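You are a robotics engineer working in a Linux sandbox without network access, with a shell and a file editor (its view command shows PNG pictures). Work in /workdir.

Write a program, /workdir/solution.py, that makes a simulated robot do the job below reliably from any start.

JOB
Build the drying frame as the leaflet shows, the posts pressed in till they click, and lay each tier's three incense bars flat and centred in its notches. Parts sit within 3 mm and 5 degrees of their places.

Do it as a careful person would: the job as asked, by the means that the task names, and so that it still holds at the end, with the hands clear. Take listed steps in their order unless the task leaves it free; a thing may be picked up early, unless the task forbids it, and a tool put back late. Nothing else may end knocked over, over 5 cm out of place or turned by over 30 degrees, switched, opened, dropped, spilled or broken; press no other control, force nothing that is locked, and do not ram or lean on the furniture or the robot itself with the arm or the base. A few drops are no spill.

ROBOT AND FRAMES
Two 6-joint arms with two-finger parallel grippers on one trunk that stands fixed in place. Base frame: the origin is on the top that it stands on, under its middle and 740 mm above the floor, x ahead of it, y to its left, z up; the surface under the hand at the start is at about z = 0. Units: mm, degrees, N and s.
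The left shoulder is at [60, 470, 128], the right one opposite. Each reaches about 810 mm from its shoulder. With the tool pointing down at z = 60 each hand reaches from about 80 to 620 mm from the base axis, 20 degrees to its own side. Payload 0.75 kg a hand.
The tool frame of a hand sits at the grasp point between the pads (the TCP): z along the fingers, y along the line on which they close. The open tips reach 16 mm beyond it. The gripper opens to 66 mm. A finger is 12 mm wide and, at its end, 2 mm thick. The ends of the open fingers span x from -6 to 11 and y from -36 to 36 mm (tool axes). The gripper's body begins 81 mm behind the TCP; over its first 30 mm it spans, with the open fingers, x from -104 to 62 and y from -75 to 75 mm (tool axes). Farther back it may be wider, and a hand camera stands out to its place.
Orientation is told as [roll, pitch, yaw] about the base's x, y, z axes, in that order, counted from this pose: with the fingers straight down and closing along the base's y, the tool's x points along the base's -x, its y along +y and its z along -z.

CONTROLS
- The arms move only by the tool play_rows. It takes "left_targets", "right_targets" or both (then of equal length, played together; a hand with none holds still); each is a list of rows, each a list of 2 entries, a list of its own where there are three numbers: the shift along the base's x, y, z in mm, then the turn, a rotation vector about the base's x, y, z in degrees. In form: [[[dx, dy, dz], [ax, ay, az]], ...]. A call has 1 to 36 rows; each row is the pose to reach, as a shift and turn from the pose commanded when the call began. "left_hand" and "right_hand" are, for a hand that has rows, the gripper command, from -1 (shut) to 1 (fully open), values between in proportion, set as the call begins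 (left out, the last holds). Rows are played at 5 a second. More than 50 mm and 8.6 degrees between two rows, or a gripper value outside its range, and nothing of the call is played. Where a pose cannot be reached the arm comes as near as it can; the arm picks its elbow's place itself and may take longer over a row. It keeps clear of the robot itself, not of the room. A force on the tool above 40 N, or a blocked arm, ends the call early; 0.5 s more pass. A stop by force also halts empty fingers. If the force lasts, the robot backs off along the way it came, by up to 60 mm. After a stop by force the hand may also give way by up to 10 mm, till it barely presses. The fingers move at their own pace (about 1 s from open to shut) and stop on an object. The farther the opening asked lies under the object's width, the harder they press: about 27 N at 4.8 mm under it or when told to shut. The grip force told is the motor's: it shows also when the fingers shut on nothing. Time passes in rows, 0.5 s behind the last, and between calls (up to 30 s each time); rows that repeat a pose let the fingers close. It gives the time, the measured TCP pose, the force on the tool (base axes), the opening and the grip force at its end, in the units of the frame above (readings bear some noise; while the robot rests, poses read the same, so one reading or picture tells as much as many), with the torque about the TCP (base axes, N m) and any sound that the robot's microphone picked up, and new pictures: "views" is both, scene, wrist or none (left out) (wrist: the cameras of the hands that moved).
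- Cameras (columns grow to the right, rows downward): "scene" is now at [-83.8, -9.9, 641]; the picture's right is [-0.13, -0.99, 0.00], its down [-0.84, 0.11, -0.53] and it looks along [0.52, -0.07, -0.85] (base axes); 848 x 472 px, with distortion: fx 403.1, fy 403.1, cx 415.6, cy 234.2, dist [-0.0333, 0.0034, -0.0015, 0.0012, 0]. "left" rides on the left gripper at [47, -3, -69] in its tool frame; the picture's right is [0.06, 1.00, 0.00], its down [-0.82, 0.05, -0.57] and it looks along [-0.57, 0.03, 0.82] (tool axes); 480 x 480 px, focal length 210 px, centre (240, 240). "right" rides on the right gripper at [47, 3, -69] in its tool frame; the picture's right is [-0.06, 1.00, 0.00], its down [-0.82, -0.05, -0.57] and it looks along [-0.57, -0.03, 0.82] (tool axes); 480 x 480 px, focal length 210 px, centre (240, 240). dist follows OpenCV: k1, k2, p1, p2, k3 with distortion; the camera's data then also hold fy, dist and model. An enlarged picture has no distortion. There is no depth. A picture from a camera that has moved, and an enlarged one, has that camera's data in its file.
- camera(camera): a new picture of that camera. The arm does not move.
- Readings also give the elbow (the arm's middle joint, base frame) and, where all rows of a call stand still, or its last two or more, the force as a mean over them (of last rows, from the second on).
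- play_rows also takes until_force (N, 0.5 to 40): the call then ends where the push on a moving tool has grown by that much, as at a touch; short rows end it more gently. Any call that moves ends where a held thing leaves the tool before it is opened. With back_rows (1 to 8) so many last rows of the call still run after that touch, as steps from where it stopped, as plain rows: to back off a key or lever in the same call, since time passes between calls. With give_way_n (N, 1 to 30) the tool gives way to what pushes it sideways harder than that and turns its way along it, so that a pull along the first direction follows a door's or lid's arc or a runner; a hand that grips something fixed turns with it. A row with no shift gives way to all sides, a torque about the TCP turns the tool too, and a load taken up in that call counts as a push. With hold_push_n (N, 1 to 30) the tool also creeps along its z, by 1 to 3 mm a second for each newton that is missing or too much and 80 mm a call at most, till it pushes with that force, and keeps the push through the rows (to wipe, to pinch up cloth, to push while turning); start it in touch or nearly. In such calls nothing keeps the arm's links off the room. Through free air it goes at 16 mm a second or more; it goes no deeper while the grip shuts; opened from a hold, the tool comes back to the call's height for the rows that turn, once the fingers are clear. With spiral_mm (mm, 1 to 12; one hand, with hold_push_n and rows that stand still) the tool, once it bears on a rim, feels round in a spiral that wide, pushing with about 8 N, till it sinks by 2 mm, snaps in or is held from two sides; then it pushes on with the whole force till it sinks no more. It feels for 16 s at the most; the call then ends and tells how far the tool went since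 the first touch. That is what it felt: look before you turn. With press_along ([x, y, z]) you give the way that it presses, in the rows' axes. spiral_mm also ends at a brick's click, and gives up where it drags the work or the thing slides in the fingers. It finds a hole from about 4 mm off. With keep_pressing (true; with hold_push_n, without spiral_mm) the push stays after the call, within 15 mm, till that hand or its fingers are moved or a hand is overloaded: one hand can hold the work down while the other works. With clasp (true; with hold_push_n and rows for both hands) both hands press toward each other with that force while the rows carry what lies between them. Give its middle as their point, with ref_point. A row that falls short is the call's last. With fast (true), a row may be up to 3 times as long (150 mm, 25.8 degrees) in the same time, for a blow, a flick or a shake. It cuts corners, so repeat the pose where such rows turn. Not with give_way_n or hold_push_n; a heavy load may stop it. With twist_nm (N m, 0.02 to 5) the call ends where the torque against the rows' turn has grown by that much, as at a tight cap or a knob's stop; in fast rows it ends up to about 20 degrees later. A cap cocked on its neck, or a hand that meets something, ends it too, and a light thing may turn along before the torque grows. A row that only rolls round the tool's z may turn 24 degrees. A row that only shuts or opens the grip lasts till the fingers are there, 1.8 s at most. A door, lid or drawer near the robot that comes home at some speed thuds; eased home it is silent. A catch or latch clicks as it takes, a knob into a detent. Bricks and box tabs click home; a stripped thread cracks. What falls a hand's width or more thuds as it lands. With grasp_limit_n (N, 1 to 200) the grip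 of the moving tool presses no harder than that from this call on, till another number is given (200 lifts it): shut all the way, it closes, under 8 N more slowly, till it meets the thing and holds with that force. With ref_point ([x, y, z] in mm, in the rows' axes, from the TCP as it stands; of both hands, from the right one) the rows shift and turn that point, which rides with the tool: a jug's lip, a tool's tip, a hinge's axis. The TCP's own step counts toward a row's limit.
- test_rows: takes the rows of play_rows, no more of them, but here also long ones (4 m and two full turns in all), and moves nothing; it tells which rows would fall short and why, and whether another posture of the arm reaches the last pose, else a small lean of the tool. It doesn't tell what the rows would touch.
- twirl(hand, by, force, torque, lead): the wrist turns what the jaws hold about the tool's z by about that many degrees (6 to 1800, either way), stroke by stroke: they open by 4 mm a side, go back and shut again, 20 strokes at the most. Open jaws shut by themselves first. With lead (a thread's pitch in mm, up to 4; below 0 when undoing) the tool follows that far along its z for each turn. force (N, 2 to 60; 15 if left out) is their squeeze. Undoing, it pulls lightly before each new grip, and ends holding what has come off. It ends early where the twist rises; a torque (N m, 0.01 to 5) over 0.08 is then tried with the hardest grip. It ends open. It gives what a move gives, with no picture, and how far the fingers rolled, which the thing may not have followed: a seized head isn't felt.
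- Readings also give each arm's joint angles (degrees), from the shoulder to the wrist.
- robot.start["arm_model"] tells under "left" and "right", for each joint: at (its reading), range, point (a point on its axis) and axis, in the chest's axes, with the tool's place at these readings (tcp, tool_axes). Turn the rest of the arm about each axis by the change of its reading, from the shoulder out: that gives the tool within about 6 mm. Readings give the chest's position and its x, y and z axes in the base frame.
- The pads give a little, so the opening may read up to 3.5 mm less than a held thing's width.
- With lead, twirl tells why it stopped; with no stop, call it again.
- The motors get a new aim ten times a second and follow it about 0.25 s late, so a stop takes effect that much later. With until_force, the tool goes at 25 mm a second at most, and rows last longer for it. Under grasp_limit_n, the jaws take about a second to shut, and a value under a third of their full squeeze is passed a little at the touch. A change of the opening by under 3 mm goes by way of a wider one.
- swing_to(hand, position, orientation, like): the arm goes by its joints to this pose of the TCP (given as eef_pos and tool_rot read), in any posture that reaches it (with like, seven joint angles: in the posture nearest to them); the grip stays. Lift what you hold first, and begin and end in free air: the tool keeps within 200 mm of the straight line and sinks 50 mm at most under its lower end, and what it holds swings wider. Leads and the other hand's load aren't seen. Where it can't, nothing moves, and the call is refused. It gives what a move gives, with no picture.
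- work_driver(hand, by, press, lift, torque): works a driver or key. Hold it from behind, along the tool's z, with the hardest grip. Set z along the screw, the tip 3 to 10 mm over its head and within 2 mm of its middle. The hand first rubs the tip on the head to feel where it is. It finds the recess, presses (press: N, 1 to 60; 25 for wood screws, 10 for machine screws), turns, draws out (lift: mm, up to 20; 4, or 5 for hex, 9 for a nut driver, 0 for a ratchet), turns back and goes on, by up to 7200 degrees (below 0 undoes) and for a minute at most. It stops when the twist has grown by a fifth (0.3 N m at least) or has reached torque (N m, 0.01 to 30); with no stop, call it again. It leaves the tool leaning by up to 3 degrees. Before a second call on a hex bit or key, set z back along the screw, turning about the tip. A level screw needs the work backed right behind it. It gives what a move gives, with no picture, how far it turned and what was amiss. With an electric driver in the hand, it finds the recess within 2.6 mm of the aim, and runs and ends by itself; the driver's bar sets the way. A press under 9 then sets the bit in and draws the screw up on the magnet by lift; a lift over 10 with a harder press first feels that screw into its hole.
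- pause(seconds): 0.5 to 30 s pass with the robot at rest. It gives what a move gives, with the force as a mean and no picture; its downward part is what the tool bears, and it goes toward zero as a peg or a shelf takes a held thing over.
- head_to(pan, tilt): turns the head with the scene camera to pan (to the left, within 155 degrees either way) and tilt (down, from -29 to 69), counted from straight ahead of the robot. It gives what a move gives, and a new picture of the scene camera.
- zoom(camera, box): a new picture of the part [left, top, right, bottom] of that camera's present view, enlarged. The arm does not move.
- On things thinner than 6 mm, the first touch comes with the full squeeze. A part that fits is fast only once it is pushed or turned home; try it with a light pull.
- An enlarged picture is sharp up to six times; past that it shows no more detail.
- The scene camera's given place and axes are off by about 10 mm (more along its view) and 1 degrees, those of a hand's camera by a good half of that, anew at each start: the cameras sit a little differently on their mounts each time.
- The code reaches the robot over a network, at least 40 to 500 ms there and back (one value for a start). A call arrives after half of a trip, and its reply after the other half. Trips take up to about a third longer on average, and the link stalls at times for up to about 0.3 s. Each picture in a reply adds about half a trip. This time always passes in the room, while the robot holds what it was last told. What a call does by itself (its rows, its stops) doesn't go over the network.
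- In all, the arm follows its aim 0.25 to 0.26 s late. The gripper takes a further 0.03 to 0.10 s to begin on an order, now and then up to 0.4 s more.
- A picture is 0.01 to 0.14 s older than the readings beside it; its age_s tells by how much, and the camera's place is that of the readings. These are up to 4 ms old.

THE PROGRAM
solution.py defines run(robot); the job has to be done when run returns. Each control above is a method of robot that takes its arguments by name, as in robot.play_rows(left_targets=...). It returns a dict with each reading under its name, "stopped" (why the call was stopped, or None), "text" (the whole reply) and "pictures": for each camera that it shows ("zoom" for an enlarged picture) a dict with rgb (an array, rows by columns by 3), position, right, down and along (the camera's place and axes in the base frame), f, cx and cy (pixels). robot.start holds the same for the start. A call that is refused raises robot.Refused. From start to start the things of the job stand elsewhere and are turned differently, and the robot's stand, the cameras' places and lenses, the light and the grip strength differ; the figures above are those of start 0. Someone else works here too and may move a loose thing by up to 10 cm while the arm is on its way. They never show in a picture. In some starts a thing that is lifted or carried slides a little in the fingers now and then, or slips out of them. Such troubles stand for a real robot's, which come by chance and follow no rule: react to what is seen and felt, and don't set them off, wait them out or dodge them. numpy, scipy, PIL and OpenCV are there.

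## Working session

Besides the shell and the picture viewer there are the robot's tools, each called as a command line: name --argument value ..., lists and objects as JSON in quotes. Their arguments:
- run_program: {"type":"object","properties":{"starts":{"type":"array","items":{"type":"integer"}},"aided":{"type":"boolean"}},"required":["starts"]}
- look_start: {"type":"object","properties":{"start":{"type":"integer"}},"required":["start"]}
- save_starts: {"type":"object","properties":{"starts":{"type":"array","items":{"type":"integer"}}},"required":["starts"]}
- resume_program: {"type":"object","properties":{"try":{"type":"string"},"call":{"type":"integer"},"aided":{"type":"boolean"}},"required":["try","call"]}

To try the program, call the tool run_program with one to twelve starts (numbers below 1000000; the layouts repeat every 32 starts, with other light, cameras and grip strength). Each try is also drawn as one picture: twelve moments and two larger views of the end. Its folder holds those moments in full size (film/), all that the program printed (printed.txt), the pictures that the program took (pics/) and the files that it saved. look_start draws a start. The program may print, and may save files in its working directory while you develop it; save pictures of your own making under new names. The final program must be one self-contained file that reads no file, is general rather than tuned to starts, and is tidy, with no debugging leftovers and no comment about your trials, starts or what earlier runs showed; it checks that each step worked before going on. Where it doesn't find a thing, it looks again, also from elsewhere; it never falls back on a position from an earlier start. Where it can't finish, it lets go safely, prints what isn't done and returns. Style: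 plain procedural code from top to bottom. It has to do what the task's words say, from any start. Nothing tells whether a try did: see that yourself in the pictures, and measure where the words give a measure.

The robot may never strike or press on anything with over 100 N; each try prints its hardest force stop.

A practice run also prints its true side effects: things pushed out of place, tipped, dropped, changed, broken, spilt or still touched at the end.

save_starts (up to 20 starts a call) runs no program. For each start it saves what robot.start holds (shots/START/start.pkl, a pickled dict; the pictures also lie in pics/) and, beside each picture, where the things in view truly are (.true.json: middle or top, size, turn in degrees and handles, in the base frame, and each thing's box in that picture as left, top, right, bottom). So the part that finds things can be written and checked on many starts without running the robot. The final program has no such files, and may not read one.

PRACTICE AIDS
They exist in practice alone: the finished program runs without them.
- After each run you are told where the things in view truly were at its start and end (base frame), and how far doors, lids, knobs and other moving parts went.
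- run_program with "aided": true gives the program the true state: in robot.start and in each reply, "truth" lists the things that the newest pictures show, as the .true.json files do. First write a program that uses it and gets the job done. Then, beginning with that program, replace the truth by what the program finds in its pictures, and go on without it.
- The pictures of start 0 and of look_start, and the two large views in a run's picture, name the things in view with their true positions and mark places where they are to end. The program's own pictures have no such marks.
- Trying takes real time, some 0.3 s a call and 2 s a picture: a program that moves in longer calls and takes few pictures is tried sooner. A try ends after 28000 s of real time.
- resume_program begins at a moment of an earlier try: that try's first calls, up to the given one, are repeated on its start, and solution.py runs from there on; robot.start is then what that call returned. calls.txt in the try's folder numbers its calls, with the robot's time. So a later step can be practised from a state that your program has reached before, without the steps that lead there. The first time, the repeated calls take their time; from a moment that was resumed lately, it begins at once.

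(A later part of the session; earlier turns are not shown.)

```bash
cd /workdir; cat src/g_plan.py src/h_cal.py
```

```text
# ---------------------------------------------------------------- keeping clear of things

FAR_ENOUGH, TRAVEL_ROOM, WORK_ROOM = 30.0, 20.0, 3.0
# Slices of a finger: x range, thickness, z range.
FINGER = [(-4, 10, 3.7, 10, 16), (-6, 11, 6, 5, 10), (-8, 12, 8.2, 0, 5), (-13, 14, 12.5, -10, 0),
          (-22, 20, 18, -30, -10), (-32, 28, 26, -81, -30)]
# Boxes of the arm: the frame they ride on and two opposite corners.
ARM_BOXES = [(1, (-25, -36, 130), (75, 36, 315)), (2, (-30, -30, 0), (30, 30, 285)),
             (6, (-116, -24, -140), (-28, 24, -81)), (6, (-28, -76, -111), (28, 76, -81)),
             (6, (28, -13, -111), (63, 13, -68)), (6, (-38, -38, -228), (38, 38, -111))]


def box(low, high, pose=np.eye(4)):
    low, high = np.array(low, float), np.array(high, float)
    return pose @ shift(*(low + high) / 2), np.abs(high - low) / 2


def arm_boxes(arm, path, width, load=None):
    """The arm's boxes all along a path; load is a held (shape, pose in the tool frame)."""
    frames = links(arm, np.atleast_2d(path))
    boxes = [(frame, *box(low, high)) for frame, low, high in ARM_BOXES]
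    boxes += [(6, *box((x0, side * width / 2, z0), (x1, side * (width / 2 + thick), z1)))
              for side in (-1, 1) for x0, x1, thick, z0, z1 in FINGER]
    if load:
        boxes.append((6, load[1], load[0].size / 2))
    return np.stack([frames[frame] @ pose for frame, pose, _ in boxes], 1), np.array([half for *_, half in boxes])


def obstacles(arm, *left_out, extra=(), brush=0.0):
    """All the boxes that this arm has to keep clear of. Brush is how far it may nudge loose things aside."""
    foot, low, high = world.leaflet
    boxes = [box((-400, -900, -50), (900, 900, -1.5)), box((world.far, -900, 0), (1200, 900, 900)),
             box((-400, -1000, 0), (900, world.right, 900)),
             box((0, low, 0), (80, high, 320), shift(foot) @ turn("y", 29)),
             box((-36, -36, 0), (36, 36, 800)), box((-52, -52, 0), (52, 52, 20))]
    for each in world.arms:
        x, y, z = each.shoulder
        boxes += [box((x - 92, y - 92, 0), (x + 92, y + 92, 25)), box((x - 58, y - 58, 0), (x + 58, y + 58, z + 35))]
        if each is not arm:
            poses, halves = arm_boxes(each, each.rest, 66)
            boxes += zip(poses[0], halves)
    things = without(world.things, *[each.load for each in world.arms], *left_out)
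    boxes += [(pose, (part.size / 2 - [brush, brush, 0]).clip(1)) for part, pose in parts_of(things)]
    boxes += [(pose, part.size / 2) for part, pose in extra]
    return np.array([pose for pose, _ in boxes]), np.array([half for _, half in boxes])


def separation(pose_a, half_a, pose_b, half_b):
    """For pairs of boxes: the widest gap between them along any of their separating axes."""
    a, b = np.swapaxes(pose_a[:, :3, :3], 1, 2), np.swapaxes(pose_b[:, :3, :3], 1, 2)
    axes = unit(np.concatenate([a, b, np.cross(a[:, :, None], b[:, None]).reshape(-1, 9, 3) + 1e-6], 1))
    spans = np.abs(axes @ pose_a[:, :3, :3]) @ half_a[..., None] + np.abs(axes @ pose_b[:, :3, :3]) @ half_b[..., None]
    return (np.abs(axes @ (pose_b[:, :3, 3:] - pose_a[:, :3, 3:])) - spans).max((1, 2))


def room_at(arm, postures, width, around, load=None):
    """The room that the arm has in each of these postures; below zero where it cannot be."""
    postures = np.atleast_2d(postures)
    possible = ((postures > JOINT_LOW) & (postures < JOINT_HIGH)).all(1)
    rooms = np.full(len(postures), -1.0)
    if not possible.any():
        return rooms
    poses, halves = arm_boxes(arm, postures[possible], width, load)
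    room = np.full(len(poses), FAR_ENOUGH)
    spans, other_spans = ((np.abs(p[..., :3, :3]) @ h[..., None])[..., 0] for p, h in ((poses, halves), around))
    apart = np.abs(poses[:, :, None, :3, 3] - around[0][:, :3, 3]) - spans[:, :, None] - other_spans
    point, own, other = np.nonzero(apart.max(-1) < FAR_ENOUGH)
    np.minimum.at(room, point, separation(poses[point, own], halves[own], around[0][other], around[1][other]))
    point, link, own = np.array(np.meshgrid(range(len(poses)), [0, 1], [2, 3, len(halves) - 1])).reshape(3, -1)
    np.minimum.at(room, point, 3 * separation(poses[point, link], halves[link], poses[point, own], halves[own]))
    rooms[possible] = room
    return rooms


def room_along(arm, path, width, around, load=None):
    """The room at each point of a path; there is none where the joints would have to jump."""
    smooth = np.r_[True, np.abs(np.diff(path, axis=0)).max(1) < 25]
    return np.where(smooth, room_at(arm, path, width, around, load), -1.0)


def way_out(arm, pose, width, around, load=None):
    """A straight path from a tool pose into the open, as steep and then as short as can be; or None."""
    least = min(WORK_ROOM, room_at(arm, joints_for(arm, pose), width, around, load)[0] - 0.3)
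    slopes = [(turn("z", np.arange(0, 360, 24)) @ turn("y", lean))[:, :3, 2] for lean in (12, 25, 45, 70)]
    for ways in [[np.array([0, 0, 1.0]), -pose[:3, 2]]] + slopes:
        paths = []
        for path in [tool_line(arm, pose, shift(*200 * way) @ pose) for way in ways]:
            room = room_along(arm, path, width, around, load)
            ends = np.flatnonzero((room > TRAVEL_ROOM + 2) & (np.minimum.accumulate(room) > max(least, 0)))
            if len(ends):
                paths.append((ends[0] - room[:ends[0] + 1].min(), path[:ends[0] + 1]))
        if paths:
            return min(paths, key=lambda each: each[0])[1]
    return None


def way_up(arm, width, around, load):
    """From a tight spot straight up: into the open, or as far as the arm reaches."""
    path = np.vstack([joints(arm), tool_line(arm, tool(arm), shift(z=160) @ tool(arm))[1:]])
    path = path[np.logical_and.accumulate(((path > JOINT_LOW - 3) & (path < JOINT_HIGH + 3)).all(1))]
    if not len(path):
        return joints(arm)[None]
    clear = np.flatnonzero(room_at(arm, path, width, around, load) > TRAVEL_ROOM + 2)
    return path[:clear[0] + 1] if len(clear) else path


def way_between(arm, start, end, width, around, load=None):
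    """A path through the open between two joint positions: direct, or else by way of one or two others."""
    def free(one, other):
        return room_along(arm, joint_line(one, other), width, around, load).min() >= least

    least = min(TRAVEL_ROOM, room_at(arm, start, width, around, load)[0] - 1)
    if free(start, end):
        return joint_line(start, end)
    random = np.random.default_rng(0)
    vias = start + (end - start) * random.uniform(0, 1, (600, 1))
    vias += (random.normal(size=(600, 6)) * [20, 20, 25, 25, 30, 40] - [0, 15, 0, 0, 0, 0]) * random.uniform(0.2, 1.5, (600, 1))
    vias = list(vias[room_at(arm, vias, width, around, load) >= FAR_ENOUGH])
    weights = np.array([2, 2, 1.5, 1, 1, 0.7])
    vias.sort(key=lambda via: norm((via - start) * weights) + norm((via - end) * weights))
    firsts, lasts = [], []
    for via in vias:
        firsts += [via] if free(start, via) else []
        lasts += [via] if free(via, end) else []
        for first, last in [(a, b) for a in firsts for b in lasts if a is via or b is via][::-1][:12]:
            if free(first, last):
                return np.vstack([joint_line(start, first), joint_line(first, last), joint_line(last, end)])
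    raise Trouble("there is no free way for the arm")


def load_of(arm):
    return (SHAPES[arm.load.kind], arm.in_hand) if arm.load else None


def run_path(arm, path, step=30.0):
    """Follows a path that should be free, and makes sure that the arm has got to its end."""
    stopped = follow(arm, path, step)
    if stopped:
        raise Trouble(f"the {arm.name} arm was stopped: {stopped}")
    if norm(gap(tool(arm), tool_at(arm, path[-1]))[:3]) > 15:
        raise Trouble(f"the {arm.name} arm fell short")


def go_to(arm, pose):
    """Takes the tool out into the open, across, and in to the pose."""
    width, around, load = opening(arm), obstacles(arm), load_of(arm)
    leave, enter = (way_out(arm, end, width, around, load) for end in (tool(arm), pose))
    if leave is None:
        leave = way_up(arm, width, around, load)
    if enter is None:
        raise Trouble("there is no free way to that place")
    across = way_between(arm, leave[-1], enter[-1], width, around, load)
    arm.parked = False
    if len(leave) > 3:
        run_path(arm, leave, 14)
    else:
        across = np.vstack([leave, across])
    if len(enter) > 3:
        run_path(arm, across)
        run_path(arm, enter[::-1], 14)
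    else:
        run_path(arm, np.vstack([across, enter[::-1]]))


def park(*arms):
    for arm in arms:
        if not arm.parked:
            go_to(arm, tool_at(arm, arm.rest))
            arm.parked = True


def go_straight(arm, pose, step=12.0, free=True):
    """Moves the tool along a straight line. Returns by how much the pads miss their goal."""
    path = tool_line(arm, tool(arm), pose)
    if np.isnan(path).any():
        raise Trouble("the place is out of reach")
    stopped = follow(arm, path, step, free)
    if stopped:
        raise Trouble(f"the {arm.name} arm was stopped: {stopped}")
    return (carry(tool(arm), [PAD]) - carry(pose, [PAD]))[0]


def settle(arm, pose, points, within):
    """Brings the tool to a nearby pose, till the points that it carries are that close to their goals."""
    for _ in range(5):
        miss = carry(tool(arm), points) - carry(pose, points)
        dbg("settle", gap(pose, tool(arm)))  #D
        if norm(miss * [1, 1, 0.5], axis=1).max() < within:
            return
        go_straight(arm, pose)


# ---------------------------------------------------------------- calibration

# The unknowns: for each arm six joint offsets and six of its camera's mount, then x, y and turn of the base.
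CALIBRATION_DOUBT = np.array(2 * [2, 1.5, 1.5, 3, 2, 2.5, 4, 4, 4, 0.4, 0.4, 0.4] + [25, 25, 2.5])


def built_mount(arm):
    side = -SIDES[arm.name]
    return shift(47, 2.8 * side, -67.8) @ turn("z", 3.45 * side) @ turn("y", -35.1) @ turn("z", 90)


def calibrated(values, arm, base):
    """The joint offsets, camera mount and base pose that these values stand for."""
    own = values[:12] if arm is world.arms[0] else values[12:24]
    return own[:6], built_mount(arm) @ pose_of(own[6:]), base @ pose_of([*values[24:26], 0, 0, 0, values[26]])


def expected_eye(values, shot, base):
    """Where the camera of a shot should be, seen from the tool or from the base."""
    offsets, mount, base = calibrated(values, shot.arm, base)
    return mount if shot.joints is None else inv(base) @ tool_at(shot.arm, shot.joints + offsets) @ mount


def eye_slopes(values, shot, base):
    eye = expected_eye(values, shot, base)
    return eye, np.array([six_of(inv(eye) @ expected_eye(values + 0.01 * step, shot, base)) / 0.01
                          for step in np.eye(len(values))]).T


def measure_eye(shot, values, spread, base):
    """Finds the camera's pose in a shot, starting from what is known so far."""
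    eye, slopes = eye_slopes(values, shot, base)
    doubt = np.linalg.cholesky(1.5 * slopes @ spread @ slopes.T + np.diag([2, 2, 2, 0.3, 0.3, 0.3]) ** 2)
    shot.view.eye = guess(eye, doubt)
    body = guess(np.eye(4), np.zeros(6), [(shot.part, np.eye(4))])
    certainty = fit([shot.view], [body])[6:, 6:] - 0.999 * np.eye(6)
    play_in_joints = [0.3, 0.3, 0.3, 0.05, 0.05, 0.05] if shot.joints is None else [0.7, 0.7, 0.7, 0.12, 0.12, 0.12]
    shot.weight = inv(2 * doubt @ inv(certainty) @ doubt.T + np.diag(play_in_joints) ** 2)
    shot.eye, shot.good = shot.view.eye.pose, body.match[0] > 0.6 and body.shown[0] > 25
    dbg("eye", shot.arm.name, shot.joints is None, six_of(inv(eye) @ shot.eye), body.match, body.shown)  #D
    shot.body = body  #D


def solve_calibration(values, shots, base):
    for _ in range(2):
        certainty = np.diag(CALIBRATION_DOUBT ** -2)
        pull = -certainty @ values
        for shot in [shot for shot in shots if shot.good]:
            eye, slopes = eye_slopes(values, shot, base)
            miss = six_of(inv(eye) @ shot.eye)
            weight = shot.weight / (1 + (len(shots) > 6) * (miss @ shot.weight @ miss) / 40)
            certainty += slopes.T @ weight @ slopes
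            pull += slopes.T @ weight @ miss
        values = values + np.linalg.solve(certainty, pull)
    return values, inv(certainty)


def viewpoints(arm, point, count):
    """Tool poses from which the hand's camera sees a point, as different in their joints as can be."""
    random, around, choices = np.random.default_rng(1), obstacles(arm), []
    inward = -45 * SIDES[arm.name]
    for _ in range(400):
        pose = (turn("z", inward + random.uniform(-70, 70)) @ turn("y", -random.uniform(0, 50))
                @ turn("z", random.choice([0, 180, 180]) + random.uniform(-50, 50)) @ DOWN)
        sight = (pose @ arm.mount)[:3, :3] @ unit([0, -0.35, 1])
        pose[:3, 3] = point - random.uniform(230, 300) * sight - pose[:3, :3] @ arm.mount[:3, 3]
        q = joints_for(arm, pose)
        if sight[2] < -0.7 and q[2] > 35 and q[4] > 25 and abs(q[5]) < 150 and pose[2, 3] > 150:
            wobbles = [joints_for(arm, shift(*25 * way) @ pose) for way in ([0, 0, -1] * np.ones(3), np.eye(3)[0])]
            if room_at(arm, [q] + wobbles, 66, around).min() >= FAR_ENOUGH:
                choices.append(q)
    chosen = choices[:1]
    while 0 < len(chosen) < min(count, len(choices)):
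        chosen.append(max(choices, key=lambda q: min(norm((q - other) * [2, 2, 1, 1, 1, 0.6]) for other in chosen)))
    return [tool_at(arm, q) for q in sorted(chosen, key=lambda q: q[5] * SIDES[arm.name])]


def calibrate_arms():
    """Shows each hand's camera the base from many sides and solves for the true joints, mounts and base."""
    base, shots = world.base.pose, []
    values, spread = np.zeros(27), np.diag(CALIBRATION_DOUBT ** 2)
    for arm in world.arms:
        for number, pose in enumerate(viewpoints(arm, base[:3, 3], 7)):
            go_to(arm, pose)
            set_grip(arm, (66, 30)[number % 2])
            view = hand_view(arm)
            for q, part in ((None, finger_shape(opening(arm))), (read_joints(arm), SHAPES["base"])):
                shots.append(Record(arm=arm, view=view, joints=q, part=part))
                measure_eye(shots[-1], values, spread, base)
            values, spread = solve_calibration(values, shots, base)
            arm.offsets, arm.mount, _ = calibrated(values, arm, base)
        park(arm)
    for shot in shots:
        measure_eye(shot, values, spread, base)
    values, spread = solve_calibration(values, shots, base)
    for arm in world.arms:
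        arm.offsets, arm.mount, world.base.pose = calibrated(values, arm, base)
        if sum(shot.good for shot in shots if shot.arm is arm and shot.joints is not None) < 4:
            raise Trouble(f"the {arm.name} camera does not find the base")
    dbg("calibration", values, np.sqrt(np.diag(spread)), "base", world.base.pose[:3, 3], heading(world.base.pose))  #D
    world.shots = shots  #D


def calibrate_scene(doubt):
    """Finds the scene camera's true pose from an enlarged picture of the base."""
    view = scene_view(corners_of(SHAPES["base"], world.base.pose) + CORNERS * [30, 30, 0], doubt)
    body = test_place(view, "base", world.base.pose, np.zeros(6), without(world.things, world.base))
    dbg("scene camera", six_of(inv(view.eye.first) @ view.eye.pose), body.match)  #D
    if body.match[0] < 0.6:
        raise Trouble("the base is not where it was")
    correction = inv(view.eye.first) @ view.eye.pose
    world.scene_error = world.scene_error @ correction
    world.scene.eye = guess(world.scene.eye.pose @ correction, np.zeros(6))
```

```bash
cd /workdir; cat src/i_grip.py src/j_hands.py
```

```text
# ---------------------------------------------------------------- choosing how to hold a part

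PAD = np.array([3.5, 0.0, 12.0])
TIP_CORNERS = np.array([[-4.0, 0, 16], [10, 0, 16]])
POST_DEPTH, HOVER = 14.0, 45.0
STANDING = turn("y", -90)
# Where to hold a lying part: how far from its middle, how high the finger tips are, and at what cost.
RAIL_HOLDS = [(17, 7, 0), (17, 14, 0.7), (50, 12, 3)]
BAR_HOLDS = [(4, 2, 0), (16, 2, 0.3), (28, 2, 1)]


def slots_of(kind, tier=0):
    """The places of a tier's parts, in the frame of the base."""
    if kind == "post":
        return [shift(x, y, 12 - POST_DEPTH + POST_LENGTH / 2) @ STANDING for x, y in HOLES]
    if kind == "rail":
        return [shift(0, y, 26 + 28 * tier) for y in (-HOLE_Y, HOLE_Y)]
    return [shift(x, 0, 32.5 + 28 * tier) @ turn("z", 90) for x in NOTCHES]


def entry_height(kind, slot):
    """How far above its place a part begins to engage."""
    if kind == "rail":
        return 12 - POST_DEPTH + POST_LENGTH - (slot[2, 3] - 14)
    return POST_DEPTH if kind == "post" else 13.0


def twins(kind):
    """The turns that leave a part looking the same."""
    ends = turn("z", np.array([0, 180]))
    return (ends[:, None] @ turn("x", np.arange(0, 360, 15))).reshape(-1, 4, 4) if kind == "post" else ends


def grips_for(kind):
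    """Ways to hold a part: the tool's poses in the part's frame, and how awkward each is."""
    grips, costs = [], []
    for lean in np.arange(-75, 76, 7.5):
        hand = turn("y", lean) @ DOWN @ shift(*-PAD)
        if kind == "post":
            choices = [(shift(along) @ inv(STANDING), cost) for along, cost in ((40, 0), (25, 0.5))]
            if abs(lean) >= 45:
                choices.append((shift(30) @ inv(STANDING) @ shift(-3.2 * np.sign(lean)), 1))
        elif abs(lean) <= 45:
            tips_down = -SHAPES[kind].size[2] / 2 - carry(hand, TIP_CORNERS)[:, 2].min()
            choices = [(shift(side * along, 0, tips_down + rise), cost)
                       for along, rise, cost in (RAIL_HOLDS if kind == "rail" else BAR_HOLDS) for side in (-1, 1)]
        else:
            continue
        grips += [place @ hand for place, _ in choices]
        costs += [cost + (lean / 35) ** 2 for _, cost in choices]
    return np.array(grips), np.array(costs)


def awkwardness(arm, poses, heights, width, around):
    """The cost of working at each tool pose and at these heights above it; infinite where it can't be done."""
    cost, poses = np.zeros(poses.shape[:-2]).ravel(), poses.reshape(-1, 4, 4)
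    for height in heights:
        left = np.flatnonzero(np.isfinite(cost))
        q = joints_for(arm, shift(z=height) @ poses[left])
        room = room_at(arm, q, width, around)
        limits = np.minimum(q - JOINT_LOW, JOINT_HIGH - q)
        strain = (np.c_[(12 - limits) / 6, (45 - q[:, 2]) / 12, (35 - q[:, 4]) / 10].clip(0) ** 2).sum(1)
        strain += ((11 - room).clip(0) / 3) ** 2 * (height > 0) + (24 - room).clip(0) / 5 * (height == heights[-1])
        fits = (room > 2.5) & (q[:, 4] > 12) & (limits > 3).all(1)
        cost[left] = np.where(fits, np.maximum(cost[left], strain), np.inf)
    sight = (poses @ arm.mount)[:, :3, 2]
    return cost + (1 + sight[:, 2]) * 2


def table_costs(arm, thing, pose, grips, gaps, roll=0.0, brush=0.0):
    """For each grip: its cost at a part in this pose, with the best twin pose and opening for it.
    With roll the hand comes in askew, and the part turns into line as the fingers shut."""
    part, poses = SHAPES[thing.kind], pose @ twins(thing.kind)
    widths, around = part.size[1] + np.array(gaps), obstacles(arm, thing, extra=[(part, pose)], brush=brush)
    approach = shift(z=widths.max() / 2 * np.sin(np.radians(abs(roll)))) @ turn("x", roll) @ grips
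    costs = np.array([awkwardness(arm, poses[:, None] @ approach, (0, 6, 20, HOVER), width, around)
                      for width in widths]).reshape(-1, len(grips)) + abs(roll) / 2 + 2 * brush
    best = costs.argmin(0)
    return Record(cost=costs.min(0), pose=poses[best % len(poses)], width=widths[best // len(poses)], approach=approach)


def source_costs(arm, thing, grips):
    """Ways to take hold of a part; the askew and the tight ones only if there is no easy one."""
    ways = [table_costs(arm, thing, thing.pose, grips, (24, 14, 8))]
    if ways[0].cost.min() > 10 and thing.kind != "post":
        ways += [table_costs(arm, thing, thing.pose, grips, (10,), roll) for roll in (-16, -8, 8, 16)]
    if min(way.cost.min() for way in ways) > 20:
        ways += [table_costs(arm, thing, thing.pose, grips, (8,), brush=brush) for brush in (4, 8)]
    return ways


def slot_costs(arm, thing, slot, grips):
    """For each grip: its cost at the slot, with the best twin of that slot."""
    slots, top = slot @ twins(thing.kind), entry_height(thing.kind, slot) + 15
    costs = awkwardness(arm, world.base.pose @ slots[:, None] @ grips, (0, 6, top / 2, top, top + 10),
                        SHAPES[thing.kind].size[1] + 8, obstacles(arm, thing)).reshape(-1, len(grips))
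    return Record(cost=costs.min(0), pose=slots[costs.argmin(0)], in_frame=True)


def best_plan(arm, thing, source, target):
    grips, costs = grips_for(thing.kind)
    total = costs + source.cost + target.cost + world.random.uniform(0, min(world.mishaps, 4), len(costs))
    i = total.argmin()
    return Record(cost=total[i], arm=arm, thing=thing, pose=source.pose[i], grip=grips[i], width=source.width[i],
                  approach=source.approach[i], goal=target.pose[i], in_frame=hasattr(target, "in_frame"))


def cheapest(plans):
    return min(plans, key=lambda plan: plan.cost)


def free_spots(thing):
    """Places on the open table between the arms where a part can be laid, the roomiest and nearest first."""
    size = SHAPES[thing.kind].size
    spots = np.array([shift(x, y, size[2] / 2) @ turn("z", angle) for x in range(110, 480, 25)
                      for y in range(-300, 301, 25) for angle in range(0, 180, 30)])
    poses, halves = obstacles(world.arms[0], thing)
    room = np.min([separation(spots, np.tile(size / 2, (len(spots), 1)), np.tile(pose, (len(spots), 1, 1)),
                              np.tile(half, (len(spots), 1))) for pose, half in zip(poses[1:], halves[1:])], 0)
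    cost = norm((spots[:, :2, 3] - [180, 0]) * [0.6, 1], axis=1) / 30 - room.clip(0, 40) / 6
    chosen = []
    for i in np.argsort(cost):
        if room[i] > 14 and len(chosen) < 40 and all(np.abs(gap(spots[i], other)).max() > 26 for other in chosen):
            chosen.append(spots[i])
    return chosen


def plan_move(things, slots):
    """How to take one of the things to one of the slots, or else to a spot from where it can get there."""
    grips, _ = grips_for(things[0].kind)
    sources = [(arm, thing, source) for arm in world.arms for thing in things
               for source in source_costs(arm, thing, grips)]
    targets = [(arm, slot_costs(arm, things[0], slot, grips)) for arm in world.arms for slot in slots]
    best = cheapest([best_plan(arm, thing, source, target)
                     for arm, thing, source in sources for placer, target in targets if placer is arm])
    sources = [each for each in sources if np.isfinite(each[2].cost).any()]
    for number, spot in enumerate(free_spots(things[0]) if sources and best.cost > 12 else []):
        stops = {arm.name: table_costs(arm, things[0], spot, grips, (16,)) for arm in world.arms}
        relay = cheapest([best_plan(arm, thing, source, stops[arm.name]) for arm, thing, source in sources])
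        relay.cost += 8 + min(best_plan(arm, relay.thing, stops[arm.name], target).cost for arm, target in targets)
        best = cheapest([best, relay])
        if best.cost < 12 + number:
            break
    if not np.isfinite(best.cost):
        raise Trouble(f"no way to bring a {things[0].kind} to its place")
    return best


# ---------------------------------------------------------------- picking and placing

# The doubt about a held part that sits as it was gripped, and about one that may have slid.
SNUG, SLIDDEN = [1.5, 0.7, 1, 1.2, 1.5, 1.2], [9, 0.7, 3, 1.2, 7, 1.2]


def look_at(arm, thing):
    """Measures with the hand's camera where a thing lies. Returns how far it is from where it was thought."""
    standing = thing.kind == "post"
    doubt = level_doubt(thing.pose, 5, 0 if standing else 3, 0.5 if thing.kind != "rail" else 1.5, 1.5 if standing else 0.3)
    view = hand_view(arm)
    body = test_place(view, thing.kind, thing.pose, doubt, without(world.things, thing))
    dbg("look", thing.kind, gap(thing.pose, body.pose), body.match, body.shown, body.score, body.in_sight)  #D
    snap("look", [view], [body])  #D
    if body.score < 0.4:
        forget(thing)
        raise Trouble(f"the {thing.kind} is not where it was")
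    moved, thing.pose = norm(body.pose[:3, 3] - thing.pose[:3, 3]), body.pose
    return moved


def held_guess(arm, doubt):
    """The held part, free to shift and to swivel between the pads."""
    at_pads = arm.in_hand.copy()
    at_pads[:3, 3] = PAD
    return guess(tool(arm) @ at_pads, doubt, [(SHAPES[arm.load.kind], inv(at_pads) @ arm.in_hand)])


def find_load(arm, views, others):
    """Fits the held part where it should be and, in case it has slid, wherever a view finds it."""
    options = [held_guess(arm, SNUG)]
    fit(views, options, others, sought=[])
    for view in views:
        options.append(held_guess(arm, SLIDDEN))
        search(view, options[-1], blocks_of(others))
        fit(views, options[-1:], others, sought=[])
    merits = [held.match @ held.shown for held in options]
    dbg("load", *[f"{held.doubt @ held.steps} {held.match} {merit:.0f} |" for held, merit in zip(options, merits)])  #D
    merits[0] *= 1.04
    return options[np.argmax(merits)]


def take_in(arm, held):
    arm.in_hand = inv(tool(arm)) @ held.pose @ held.parts[0][1]


def grasp(plan):
    arm, thing = plan.arm, plan.thing
    thing.pose = plan.pose
    set_grip(arm, plan.width)
    go_to(arm, shift(z=HOVER) @ thing.pose @ plan.approach)
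    if look_at(arm, thing) > 6:
        go_straight(arm, shift(z=HOVER) @ thing.pose @ plan.approach)
        look_at(arm, thing)
    target = thing.pose @ plan.approach
    top = corners_of(SHAPES[thing.kind], thing.pose)[:, 2].max()
    settle(arm, shift(z=top + 5 - carry(target, TIP_CORNERS)[:, 2].min()) @ target, [PAD], 1.2)
    miss = go_straight(arm, target, 8, free=False)
    dbg("down", miss)  #D
    if norm(miss) > 4.5:
        raise Trouble(f"the fingers do not get down to the {thing.kind}")
    set_grip(arm, 0, grasp_limit_n=12 if thing.kind in TIERS else 200)
    play(arm, [arm.command] * 3)
    dbg("shut", opening(arm), world.reading[arm.name + "_finger_force"], gap(target, tool(arm)))  #D
    if abs(opening(arm) + 1 - SHAPES[thing.kind].size[1]) > 2.5:
        set_grip(arm, max(plan.width, opening(arm) + 6))
        forget(thing)
        raise Trouble(f"the fingers missed the {thing.kind}")
    arm.load, arm.in_hand = thing, shift(*(inv(tool(arm)) @ target)[:3, 3] * [1, 0, 1]) @ inv(plan.grip)
    arm.setbacks = 0


def pick(plan):
    grasp(plan)
    go_straight(plan.arm, shift(z=28) @ tool(plan.arm), 8, free=False)


def aim(arm, slot):
    """Measures how the part sits in the hand and where the frame is, as this arm reckons places.
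    Returns the tool pose that puts the part in its slot."""
    hand = hand_view(arm)
    bars = parts_of(laid_bars())
    load = [(SHAPES[arm.load.kind], tool(arm) @ arm.in_hand)]
    scene = scene_view(np.vstack([corners_of(SHAPES["base"], world.base.pose), corners_of(*load[0])]))
    locate_frame(scene, bars + load)
    frame = guess(world.base.pose, [2.5, 2.5, 2, 0.4, 0.4, 0.6], frame_parts())
    fit([hand], [frame], bars + load, sought=[])
    scene.eye = guess(frame.pose @ inv(world.base.pose) @ scene.eye.pose, np.zeros(6))
    held = find_load(arm, [scene, hand], bars + [(part, frame.pose @ at) for part, at in frame.parts])
    scene.eye = guess(scene.eye.pose, [4, 4, 4, 0.3, 0.3, 0.5])
    fit([scene, hand], [frame, held], bars, sought=[])
    dbg("aim frame", frame.doubt @ frame.steps, frame.match, frame.shown, "held", held.doubt @ held.steps, held.match, held.shown)  #D
    snap("aim", [scene, hand], [frame, held])  #D
    if held.match @ held.shown < 0.4 * max(held.shown.sum(), 50):
        raise Trouble(f"it is unclear how the {arm.load.kind} sits in the hand")
    take_in(arm, held)
    return frame.pose @ slot @ inv(arm.in_hand)


def ends_of(arm):
    """The two ends of the held part, in the tool frame."""
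    return carry(arm.in_hand, np.outer([-0.45, 0.45], [SHAPES[arm.load.kind].size[0], 0, 0]))


def let_go(arm):
    thing, arm.load = arm.load, None
    thing.pose = tool(arm) @ arm.in_hand
    set_grip(arm, opening(arm) + 9)
    play(arm, [arm.command] * 2)


def height_over(arm, goal):
    return (carry(tool(arm), [PAD]) - carry(goal, [PAD]))[0, 2]


def work_down(arm, goal, height):
    """Bears down on the held part and sways it till it has sunk to that height over its goal."""
    for force, sway in ((4, 2.5), (5, 4), (7, 5), (9, 6.5)):
        if height_over(arm, goal) > height and arm.load.kind not in TIERS:
            push_down(arm, shift(z=height_over(arm, goal)) @ goal, force, sway)
            dbg("sway", force, gap(goal, tool(arm)), world.reading[arm.name + "_force"])  #D
    return height_over(arm, goal) <= height


def press_home(arm, goal):
    """Presses the held post into its hole, ever harder, till it clicks."""
    for force in (3, 5, 7, 10, 13, 16):
        if not world.snapped:
            push_down(arm, goal, force, 3 * (force > 7))
            dbg("press", force, gap(goal, tool(arm)), world.reading[arm.name + "_force"], world.snapped)  #D
    push_down(arm, tool(arm), 0)
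    return world.snapped


def line_up(arm, slot, height):
    """Brings the held part to that height over its slot. Returns the tool pose for the slot itself."""
    for _ in range(4):
        goal = aim(arm, slot)
        above = shift(z=height) @ goal
        far = norm(carry(above, ends_of(arm)) - carry(tool(arm), ends_of(arm)), axis=1).max()
        if far > 14 or room_at(arm, joints_for(arm, above), opening(arm), obstacles(arm))[0] < 0:
            go_to(arm, shift(z=8) @ above)
        else:
            settle(arm, above, ends_of(arm), 1.2)
        if far < 3:
            break
    if far > 6:
        raise Trouble(f"the {arm.load.kind} does not come over its place")
    return goal


def put_in(arm, goal, entry):
    """Lowers the held part into its place. Tells whether it got home."""
    world.snapped = False
    miss = go_straight(arm, shift(z=entry - 9) @ goal, 5, free=False)
    dbg("entered", miss, world.reading[arm.name + "_force"])  #D
    if not work_down(arm, goal, entry - 5.5):
        return False
    if height_over(arm, goal) > 0:
        miss = go_straight(arm, shift(z=-1) @ goal, 10, free=False)
    dbg("seated", miss, world.reading[arm.name + "_force"], world.snapped)  #D
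    return press_home(arm, goal) if arm.load.kind == "post" else work_down(arm, goal, 3.5)


def place(arm, slot):
    thing = arm.load
    entry = entry_height(thing.kind, slot)
    go_to(arm, shift(z=entry + 15) @ world.base.pose @ slot @ inv(arm.in_hand))
    for _ in range(3):
        goal = line_up(arm, slot, entry + 7)
        if put_in(arm, goal, entry):
            let_go(arm)
            thing.slot, thing.pose = slot, world.base.pose @ slot
            return
        go_straight(arm, shift(z=entry + 15) @ goal, 8, free=False)
    raise Trouble(f"the {thing.kind} does not go in")


def lay_down(arm, spot):
    thing, goal = arm.load, spot @ inv(arm.in_hand)
    go_to(arm, shift(z=25) @ goal)
    go_straight(arm, shift(z=-1.5) @ goal, 6, free=False)
    let_go(arm)
    thing.pose = spot


def put_aside(arm):
    """Sets the held part down on a free spot of the table; a post may have to stand there."""
    spots = free_spots(arm.load)
    spots += [shift(z=POST_LENGTH / 2 - 6) @ spot @ STANDING for spot in spots if arm.load.kind == "post"]
    for spot in spots:
        stop = table_costs(arm, arm.load, spot, inv(arm.in_hand)[None], (10,))
        if np.isfinite(stop.cost[0]):
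            return lay_down(arm, stop.pose[0])
    raise Trouble(f"there is no spot to put the {arm.load.kind} down")


def deliver(arm, slots):
    """Puts the held part into the slot that suits the grip best, or down if there is none."""
    best = min((slot_costs(arm, arm.load, slot, inv(arm.in_hand)[None]) for slot in slots), key=lambda each: each.cost[0])
    arm.setbacks += 1
    if np.isfinite(best.cost[0]) and arm.setbacks <= 2:
        place(arm, best.pose[0])
    else:
        put_aside(arm)


def press_again(rail, height):
    """Takes hold of a rail that hangs on its posts and works it down."""
    slot, rail.slot = rail.slot, None
    rail.pose = shift(z=height) @ rail.pose
    try:
        plan = plan_move([rail], [slot])
        grasp(plan)
        work_down(plan.arm, shift(z=-height) @ tool(plan.arm), 0.5)
        let_go(plan.arm)
    finally:
        forget(rail)
        add_thing("rail", world.base.pose @ slot, slot)
    park(plan.arm)


def check_placed(things):
    """Measures parts in the frame. A bar that lies badly counts as loose again. Tells whether all is well."""
    view = scene_view(corners_of(SHAPES["base"], shift(z=30) @ world.base.pose) + CORNERS * [0, 0, 50])
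    locate_frame(view, parts_of(laid_bars()))
    for thing in things:
        doubt = {"post": (1, 0, 2, 0.5), "rail": (0.7, 0.4, 4, 0.5)}.get(thing.kind, (5, 1.5, 0.2, 0.2))
        body = test_place(view, thing.kind, thing.pose, level_doubt(thing.pose, *doubt), without(world.things, thing))
        off = six_of(inv(thing.pose) @ body.pose)
        dbg("placed", thing.kind, off, body.match, body.shown, body.score, body.in_sight)  #D
        snap("placed", [view], [body])  #D
        if thing.kind != "post" and body.score < 0.3:
            forget(thing)
            raise Trouble(f"a {thing.kind} is not in its place")
        if thing.kind == "rail" and off[2] > 2.5:
            press_again(thing, off[2])
            return False
        if thing.kind in TIERS and (abs(off[0]) > 2 or abs(off[1]) > 2.8 or abs(off[5]) > 3):
            thing.slot, thing.pose = None, body.pose
            return False
    return True
```

```bash
cd /workdir; cat src/z_run.py dev_head.py build.py rp.py dev.py ed.py v.py; ls runs runs/017_start4 | head -80
```

```text
# ---------------------------------------------------------------- the job

HEAD_TILT = 64
MOST_MISHAPS = 8


def wake_up(robot):
    world.robot, world.reading, world.random = robot, robot.start, np.random.default_rng(0)
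    world.things, world.balance, world.scene_error, world.snapped = [], {}, np.eye(4), False
    world.arms = [new_arm(name) for name in SIDES]
    for arm in world.arms:
        arm.mount, arm.parked = built_mount(arm), True
        arm.rest = joints_for(arm, shift(290, 400 * SIDES[arm.name], 275) @ DOWN)
        make_view(arm.name, robot.start["pictures"][arm.name], np.eye(4), np.zeros(6))
        follow(arm, joint_line(joints(arm), arm.rest))


def look_around():
    """Looks for the missing things in enlarged parts of the scene, straight ahead and to both sides."""
    for pan in (0, 35, -35):
        if any(map(lacking, NEEDED)):
            aim_head(pan, HEAD_TILT)
        for left in (0.25, 0, 0.5):
            for top in (0, 0.25, 0.5):
                if any(map(lacking, NEEDED)):
                    find_missing(zoom_view(np.array([left, top, left + 0.5, top + 0.5]) * np.tile(world.scene.size, 2)))
    if world.pan:
        aim_head(0, HEAD_TILT)


def look_from_above():
    """Looks for the missing things with the hands' cameras, round the frame and all over the table."""
    x, y = world.base.pose[:2, 3]
    for arm in [arm for arm in world.arms if not arm.load]:
        side = SIDES[arm.name]
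        for point in ((x, y), (x + 60, y + 170 * side), (520, 400 * side), (250, 330 * side), (120, 150 * side)):
            for pose in viewpoints(arm, np.array([*point, 0]), 2) if any(map(lacking, NEEDED)) else []:
                go_to(arm, pose)
                find_missing(hand_view(arm))
        park(arm)


def get_bearings():
    """Finds the room and the things, and learns the true places of the cameras and hands."""
    world.things = []
    aim_head(0, HEAD_TILT)
    view = scene_view()
    find_table(view)
    find_missing(view)
    look_around()
    if lacking("base"):
        raise Trouble("the base is not in sight")
    world.base = things_of("base")[0]
    world.base.pose = shift(*world.base.pose[:3, 3]) @ turn("z", (heading(world.base.pose) + 90) % 180 - 90)
    world.leaflet, world.right, first_seen = find_leaflet(view), max(world.right, -600), world.base.pose
    dbg("room", world.far, world.right, world.leaflet)  #D
    calibrate_arms()
    again = test_place(scene_view(), "base", first_seen, level_doubt(first_seen, 1, 0.3, 1, 0.3), [])
    dbg("base again", gap(first_seen, again.pose), again.score)  #D
    if again.score < 0.5:
        raise Trouble("the base has been moved")
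    world.things = [world.base]
    calibrate_scene([12, 12, 15, 1.2, 1.2, 1.2])
    view = scene_view()
    find_table(view)
    world.leaflet = find_leaflet(view)
    dbg("room", world.far, world.right, world.leaflet)  #D
    survey()


def survey():
    """Checks what is known against a new picture and looks for all that is missing."""
    view = scene_view()
    find_frame(view)
    forget_moved(view)
    find_missing(view)
    look_around()
    look_from_above()
    dbg([(t.kind, t.pose[:2, 3].round().tolist(), round(heading(t.pose))) for t in loose_things()])  #D


def withdraw(arm):
    """After a mishap: finds out whether the hand still holds its part, and takes it out of the way."""
    thing, arm.load = arm.load, None
    if thing:
        set_grip(arm, 0)
        play(arm, [arm.command] * 5)
        if opening(arm) > EMPTY:
            arm.load = thing
        else:
            forget(thing)
    park(arm)


def fill(kind, tier):
    """Brings parts of a kind to all the slots of their tier."""
    if world.mishaps:
        survey()
    for _ in range(14):
        checkpoint(kind, tier)  #D
        slots = slots_of(kind, tier)
        placed = [thing for thing in frame_things()[1:] if any(norm((thing.slot - slot)[:3, 3]) < 1 for slot in slots)]
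        if placed and not check_placed(placed):
            continue
        slots = [slot for slot in slots if not any(norm((thing.slot - slot)[:3, 3]) < 1 for thing in placed)]
        if not slots:
            return
        slots = slots[:1] if kind == "post" else slots
        loaded = [arm for arm in world.arms if arm.load]
        if loaded:
            deliver(loaded[0], slots)
        else:
            plan = plan_move(candidates(kind), slots)
            dbg("plan", kind, plan.arm.name, plan.cost, plan.pose[:3, 3], plan.grip[:3, 3], plan.grip[:3, 2], plan.width, plan.in_frame, plan.goal[:3, 3])  #D
            pick(plan)
            if plan.in_frame:
                place(plan.arm, plan.goal)
            else:
                lay_down(plan.arm, plan.goal)
        park(*world.arms)
    raise Trouble("the parts do not stay in their places")


def candidates(kind):
    """The loose parts of a kind. One that lies on the frame has to go first."""
    things = [thing for thing in loose_things() if thing.kind == kind]
    if not things:
        raise Trouble(f"no {kind} is in sight")
    return [thing for thing in things if (np.abs(inv(world.base.pose) @ thing.pose)[:2, 3] < [86, 100]).all()] or things


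def persist(step, *details):
    """Does a step; after each mishap it takes the hands away and tries again."""
    for world.mishaps in range(MOST_MISHAPS + 1):
        try:
            for arm in world.arms if world.mishaps else []:
                withdraw(arm)
            return step(*details)
        except (Trouble, world.robot.Refused) as trouble:
            print("Mishap:", trouble)
            dbg("MISHAP", trouble)  #D
    raise Trouble("too many mishaps")


def let_go_safely():
    for arm in world.arms:
        if arm.load:
            put_aside(arm)
        park(arm)


def run(robot):
    steps = [("the posts", "post", 0)]
    for tier, colour in enumerate(TIERS):
        steps += [(f"the rails of tier {tier + 1}", "rail", tier), (f"the {colour} bars", colour, tier)]
    wake_up(robot)
    try:
        persist(get_bearings)
        while steps:
            persist(fill, *steps[0][1:])
            steps.pop(0)
        print("The frame is built and filled.")
    except Trouble:
        print("Not done:", ", ".join(step[0] for step in steps))
        try:
            persist(let_go_safely)
        except Trouble:
            print("The hands could not be taken clear.")
# ---- development harness
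import pickle as _pickle, time as _time
np.set_printoptions(precision=2, suppress=True, linewidth=200)
_LOG=[]; _TXT=open('dbg.txt','w') if not globals().get('OFFLINE') else None
def dbg(*a):
    t=world.reading['time_s'] if hasattr(world,'reading') else 0
    s=' '.join(f'{x:.2f}' if isinstance(x,float) else str(x) for x in a)
    if _TXT: _TXT.write(f'[{len(_LOG)} {t}] {s}\n'); _TXT.flush()
    else: print(f'[{len(_LOG)} {t}] {s}')
class _Tap:
    def __init__(s,r):
        s.r=r; s.start=r.start; s.Refused=r.Refused; s.f=open('log.pkl','wb'); s.put('start',{},r.start)
    def put(s,n,k,r):
        r=dict(r); r['pictures']={c:dict(p,rgb=cv2.imencode('.png',p['rgb'],[cv2.IMWRITE_PNG_COMPRESSION,1])[1].tobytes()) for c,p in r.get('pictures',{}).items()}
        _pickle.dump((n,k,r),s.f); s.f.flush()
    def __getattr__(s,n):
        def call(**k):
            try: r=getattr(s.r,n)(**k)
            except s.Refused as e:
                _LOG.append(n); s.put(n,k,{'refused':str(e)}); dbg('REFUSED',n,str(e)[:300]); raise
            _LOG.append(n); s.put(n,k,r)
            if r.get('stopped'): dbg('STOPPED',r['stopped'])
            if r.get('heard'): dbg('SOUND',r['heard'])
            return r
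        return call
def paint(view,bodies,v=0,scale=1):
    im=cv2.resize(view.rgb,None,fx=scale,fy=scale,interpolation=cv2.INTER_CUBIC)
    for b in bodies:
        if v in getattr(b,'dots',{}):
            for u,g in zip(*b.dots[v]):
                u=(u+.5)*scale-.5; cv2.circle(im,(int(u[0]*8),int(u[1]*8)),6,(0,255,0) if g else (255,0,255),-1,cv2.LINE_AA,3)
    return im
def snap(name,views,bodies):
    if globals().get('OFFLINE'): SNAPS.extend(paint(v,bodies,i,1) for i,v in enumerate(views)); return
    for i,v in enumerate(views): cv2.imwrite(f'v{len(_LOG):04d}_{name}{i}.jpg',paint(v,bodies,i,1)[...,::-1],[cv2.IMWRITE_JPEG_QUALITY,92])
SNAPS=[]
def checkpoint(*a):
    if globals().get('OFFLINE'): return
    d={k:v for k,v in world.__dict__.items() if k not in('robot','shots','reading')}
    d['scene']=Record(**{k:v for k,v in world.scene.__dict__.items() if k in('eye','f','centre','size')})
    _pickle.dump(d,open(f'w{len(_LOG):04d}.pkl','wb'))
if not globals().get('OFFLINE'):
    _wake_up,_get_bearings=wake_up,get_bearings
    def wake_up(robot):
        if not globals().get('RESUME'): return _wake_up(robot)
        world.__dict__.update(_pickle.load(open(RESUME,'rb'))); world.robot=robot; world.reading=robot.start
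        _LOG.extend([0]*int(RESUME[-8:-4])); world.reading=robot.pause(seconds=0.5)
    def get_bearings():
        if not globals().get('RESUME'): _get_bearings()
import sys,glob,re
"""python3 build.py final | dev [extra.py]"""
src=''.join(open(f).read() for f in sorted(glob.glob('src/*.py')))
if sys.argv[1]=='final':
    src=''.join(l for l in src.splitlines(True) if not re.search(r'#D$',l.rstrip()))
else:
    src+='\n'+open('dev_head.py').read()
    if len(sys.argv)>2: src+='\n'+open(sys.argv[2]).read()
    src+='''
_run=run
def run(robot):
    t=_time.time()
    try: _run(_Tap(robot))
    except Exception:
        import traceback; dbg(traceback.format_exc()); print(traceback.format_exc().splitlines()[-1])
    finally: dbg('real',_time.time()-t,'cpu',_time.process_time())
'''
open('solution.py','w').write(src)
exec(open('/workdir/dev.py').read())
import os,re
class Fake:
    Refused=Exception
    def __init__(s,L,i): s.L=L; s.i=i
    def __getattr__(s,n):
        def call(**k):
            s.i+=1; assert s.L[s.i][0]==n,(s.L[s.i][0],n,s.i); return unpack(s.L[s.i][2])
        return call
_cache={}
def at(run,call):
    """world as of the last checkpoint before this call; robot replays from call+1"""
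    d=sorted(glob.glob(f'/workdir/runs/{run}*'))[0]
    if run not in _cache: _cache[run]=load(run)
    L=_cache[run]; w=[f for f in sorted(glob.glob(d+'/w*.pkl')) if int(f[-8:-4])<=call][-1]
    world.__dict__.update(pickle.load(open(w,'rb'))); world.robot=Fake(L,call)
    world.reading=[r for n,k,r in L[:call+1] if 'left_eef_pos' in r][-1]
    return L
def lines(run,pat):
    d=sorted(glob.glob(f'/workdir/runs/{run}*'))[0]
    return [(int(l[1:].split()[0]),l.split('] ',1)[1].strip()) for l in open(d+'/dbg.txt') if l[0]=='[' and re.search(pat,l)]
def view_at(run,call):
    L=at(run,call); n,k,r=L[call]; r=unpack(r); c,p=list(r['pictures'].items())[0]
    if c=='zoom': return make_view('scene',p,told_pose(p)@world.scene_error,np.zeros(6)),None
    arm=[a for a in world.arms if a.name==c][0]
    return make_view(c,p,tool(arm)@arm.mount,np.zeros(6)),arm
import pickle,glob,sys,json
OFFLINE=True
exec(''.join(open(f).read() for f in sorted(glob.glob('/workdir/src/*.py')))+open('/workdir/dev_head.py').read())
from PIL import Image
def load(d):
    d=sorted(glob.glob(f'/workdir/runs/{d}*'))[0]; f=open(d+'/log.pkl','rb'); out=[]
    while True:
        try: out.append(pickle.load(f))
        except Exception: return out
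def unpack(r):
    r=dict(r); r['pictures']={c:dict(p,rgb=cv2.imdecode(np.frombuffer(p['rgb'],np.uint8),1)) for c,p in r.get('pictures',{}).items()}; return r
def sheet(ims,cols,fn='/workdir/tmp/a.png',scale=1):
    ims=[Image.fromarray(i) if isinstance(i,np.ndarray) else i for i in ims]
    w=int(max(i.size[0] for i in ims)*scale);h=int(max(i.size[1] for i in ims)*scale)
    S=Image.new('RGB',(w*cols,h*((len(ims)+cols-1)//cols)))
    for i,im in enumerate(ims): S.paste(im.resize((int(im.size[0]*scale),int(im.size[1]*scale)),Image.LANCZOS),((i%cols)*w,(i//cols)*h))
    S.save(fn)
def sub(p,old,new,end=None):
    p='/workdir/'+p; s=open(p).read()
    if end is not None:
        i=s.index(old); j=s.index(end,i) if end else len(s); s=s[:i]+new+s[j:]
    else:
        assert s.count(old)==1,(p,old,s.count(old)); s=s.replace(old,new)
    open(p,'w').write(s)
import sys,glob
from PIL import Image
cols=int(sys.argv[1]); H=int(sys.argv[2]); fs=[f for a in sys.argv[3:] for f in sorted(glob.glob('/workdir/runs/'+a))]
ims=[Image.open(f).convert('RGB') for f in fs]; ims=[i.resize((i.size[0]*H//i.size[1],H),Image.LANCZOS) for i in ims]
rows=[ims[i:i+cols] for i in range(0,len(ims),cols)]
S=Image.new('RGB',(max(sum(i.size[0] for i in r) for r in rows),H*len(rows)))
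for y,r in enumerate(rows):
    x=0
    for i in r: S.paste(i,(x,y*H)); x+=i.size[0]
S.save('/workdir/tmp/a.png'); print([f.split('/')[-1] for f in fs],S.size)
runs:
002_start1
003_start0
004_start0
005_start0
006_start0
006_start3
006_start7
007_start7
008_start0
009_start13
009_start19
009_start4
009_start7
010_start13
010_start17
010_start4
011_start4
012_start4
013_start4
014_start13
014_start17
014_start4
016_start0
016_start1
016_start2
016_start3
016_start4
016_start5
017_start0
017_start1
017_start2
017_start3
017_start4
017_start5

runs/017_start4:
calls.txt
dbg.txt
film
film.png
log.pkl
pics
printed.txt
solution.py
v0057_look0.jpg
v0065_aim0.jpg
v0065_aim1.jpg
v0069_aim0.jpg
v0069_aim1.jpg
v0081_placed0.jpg
v0084_look0.jpg
w0054.pkl
w0080.pkl
```

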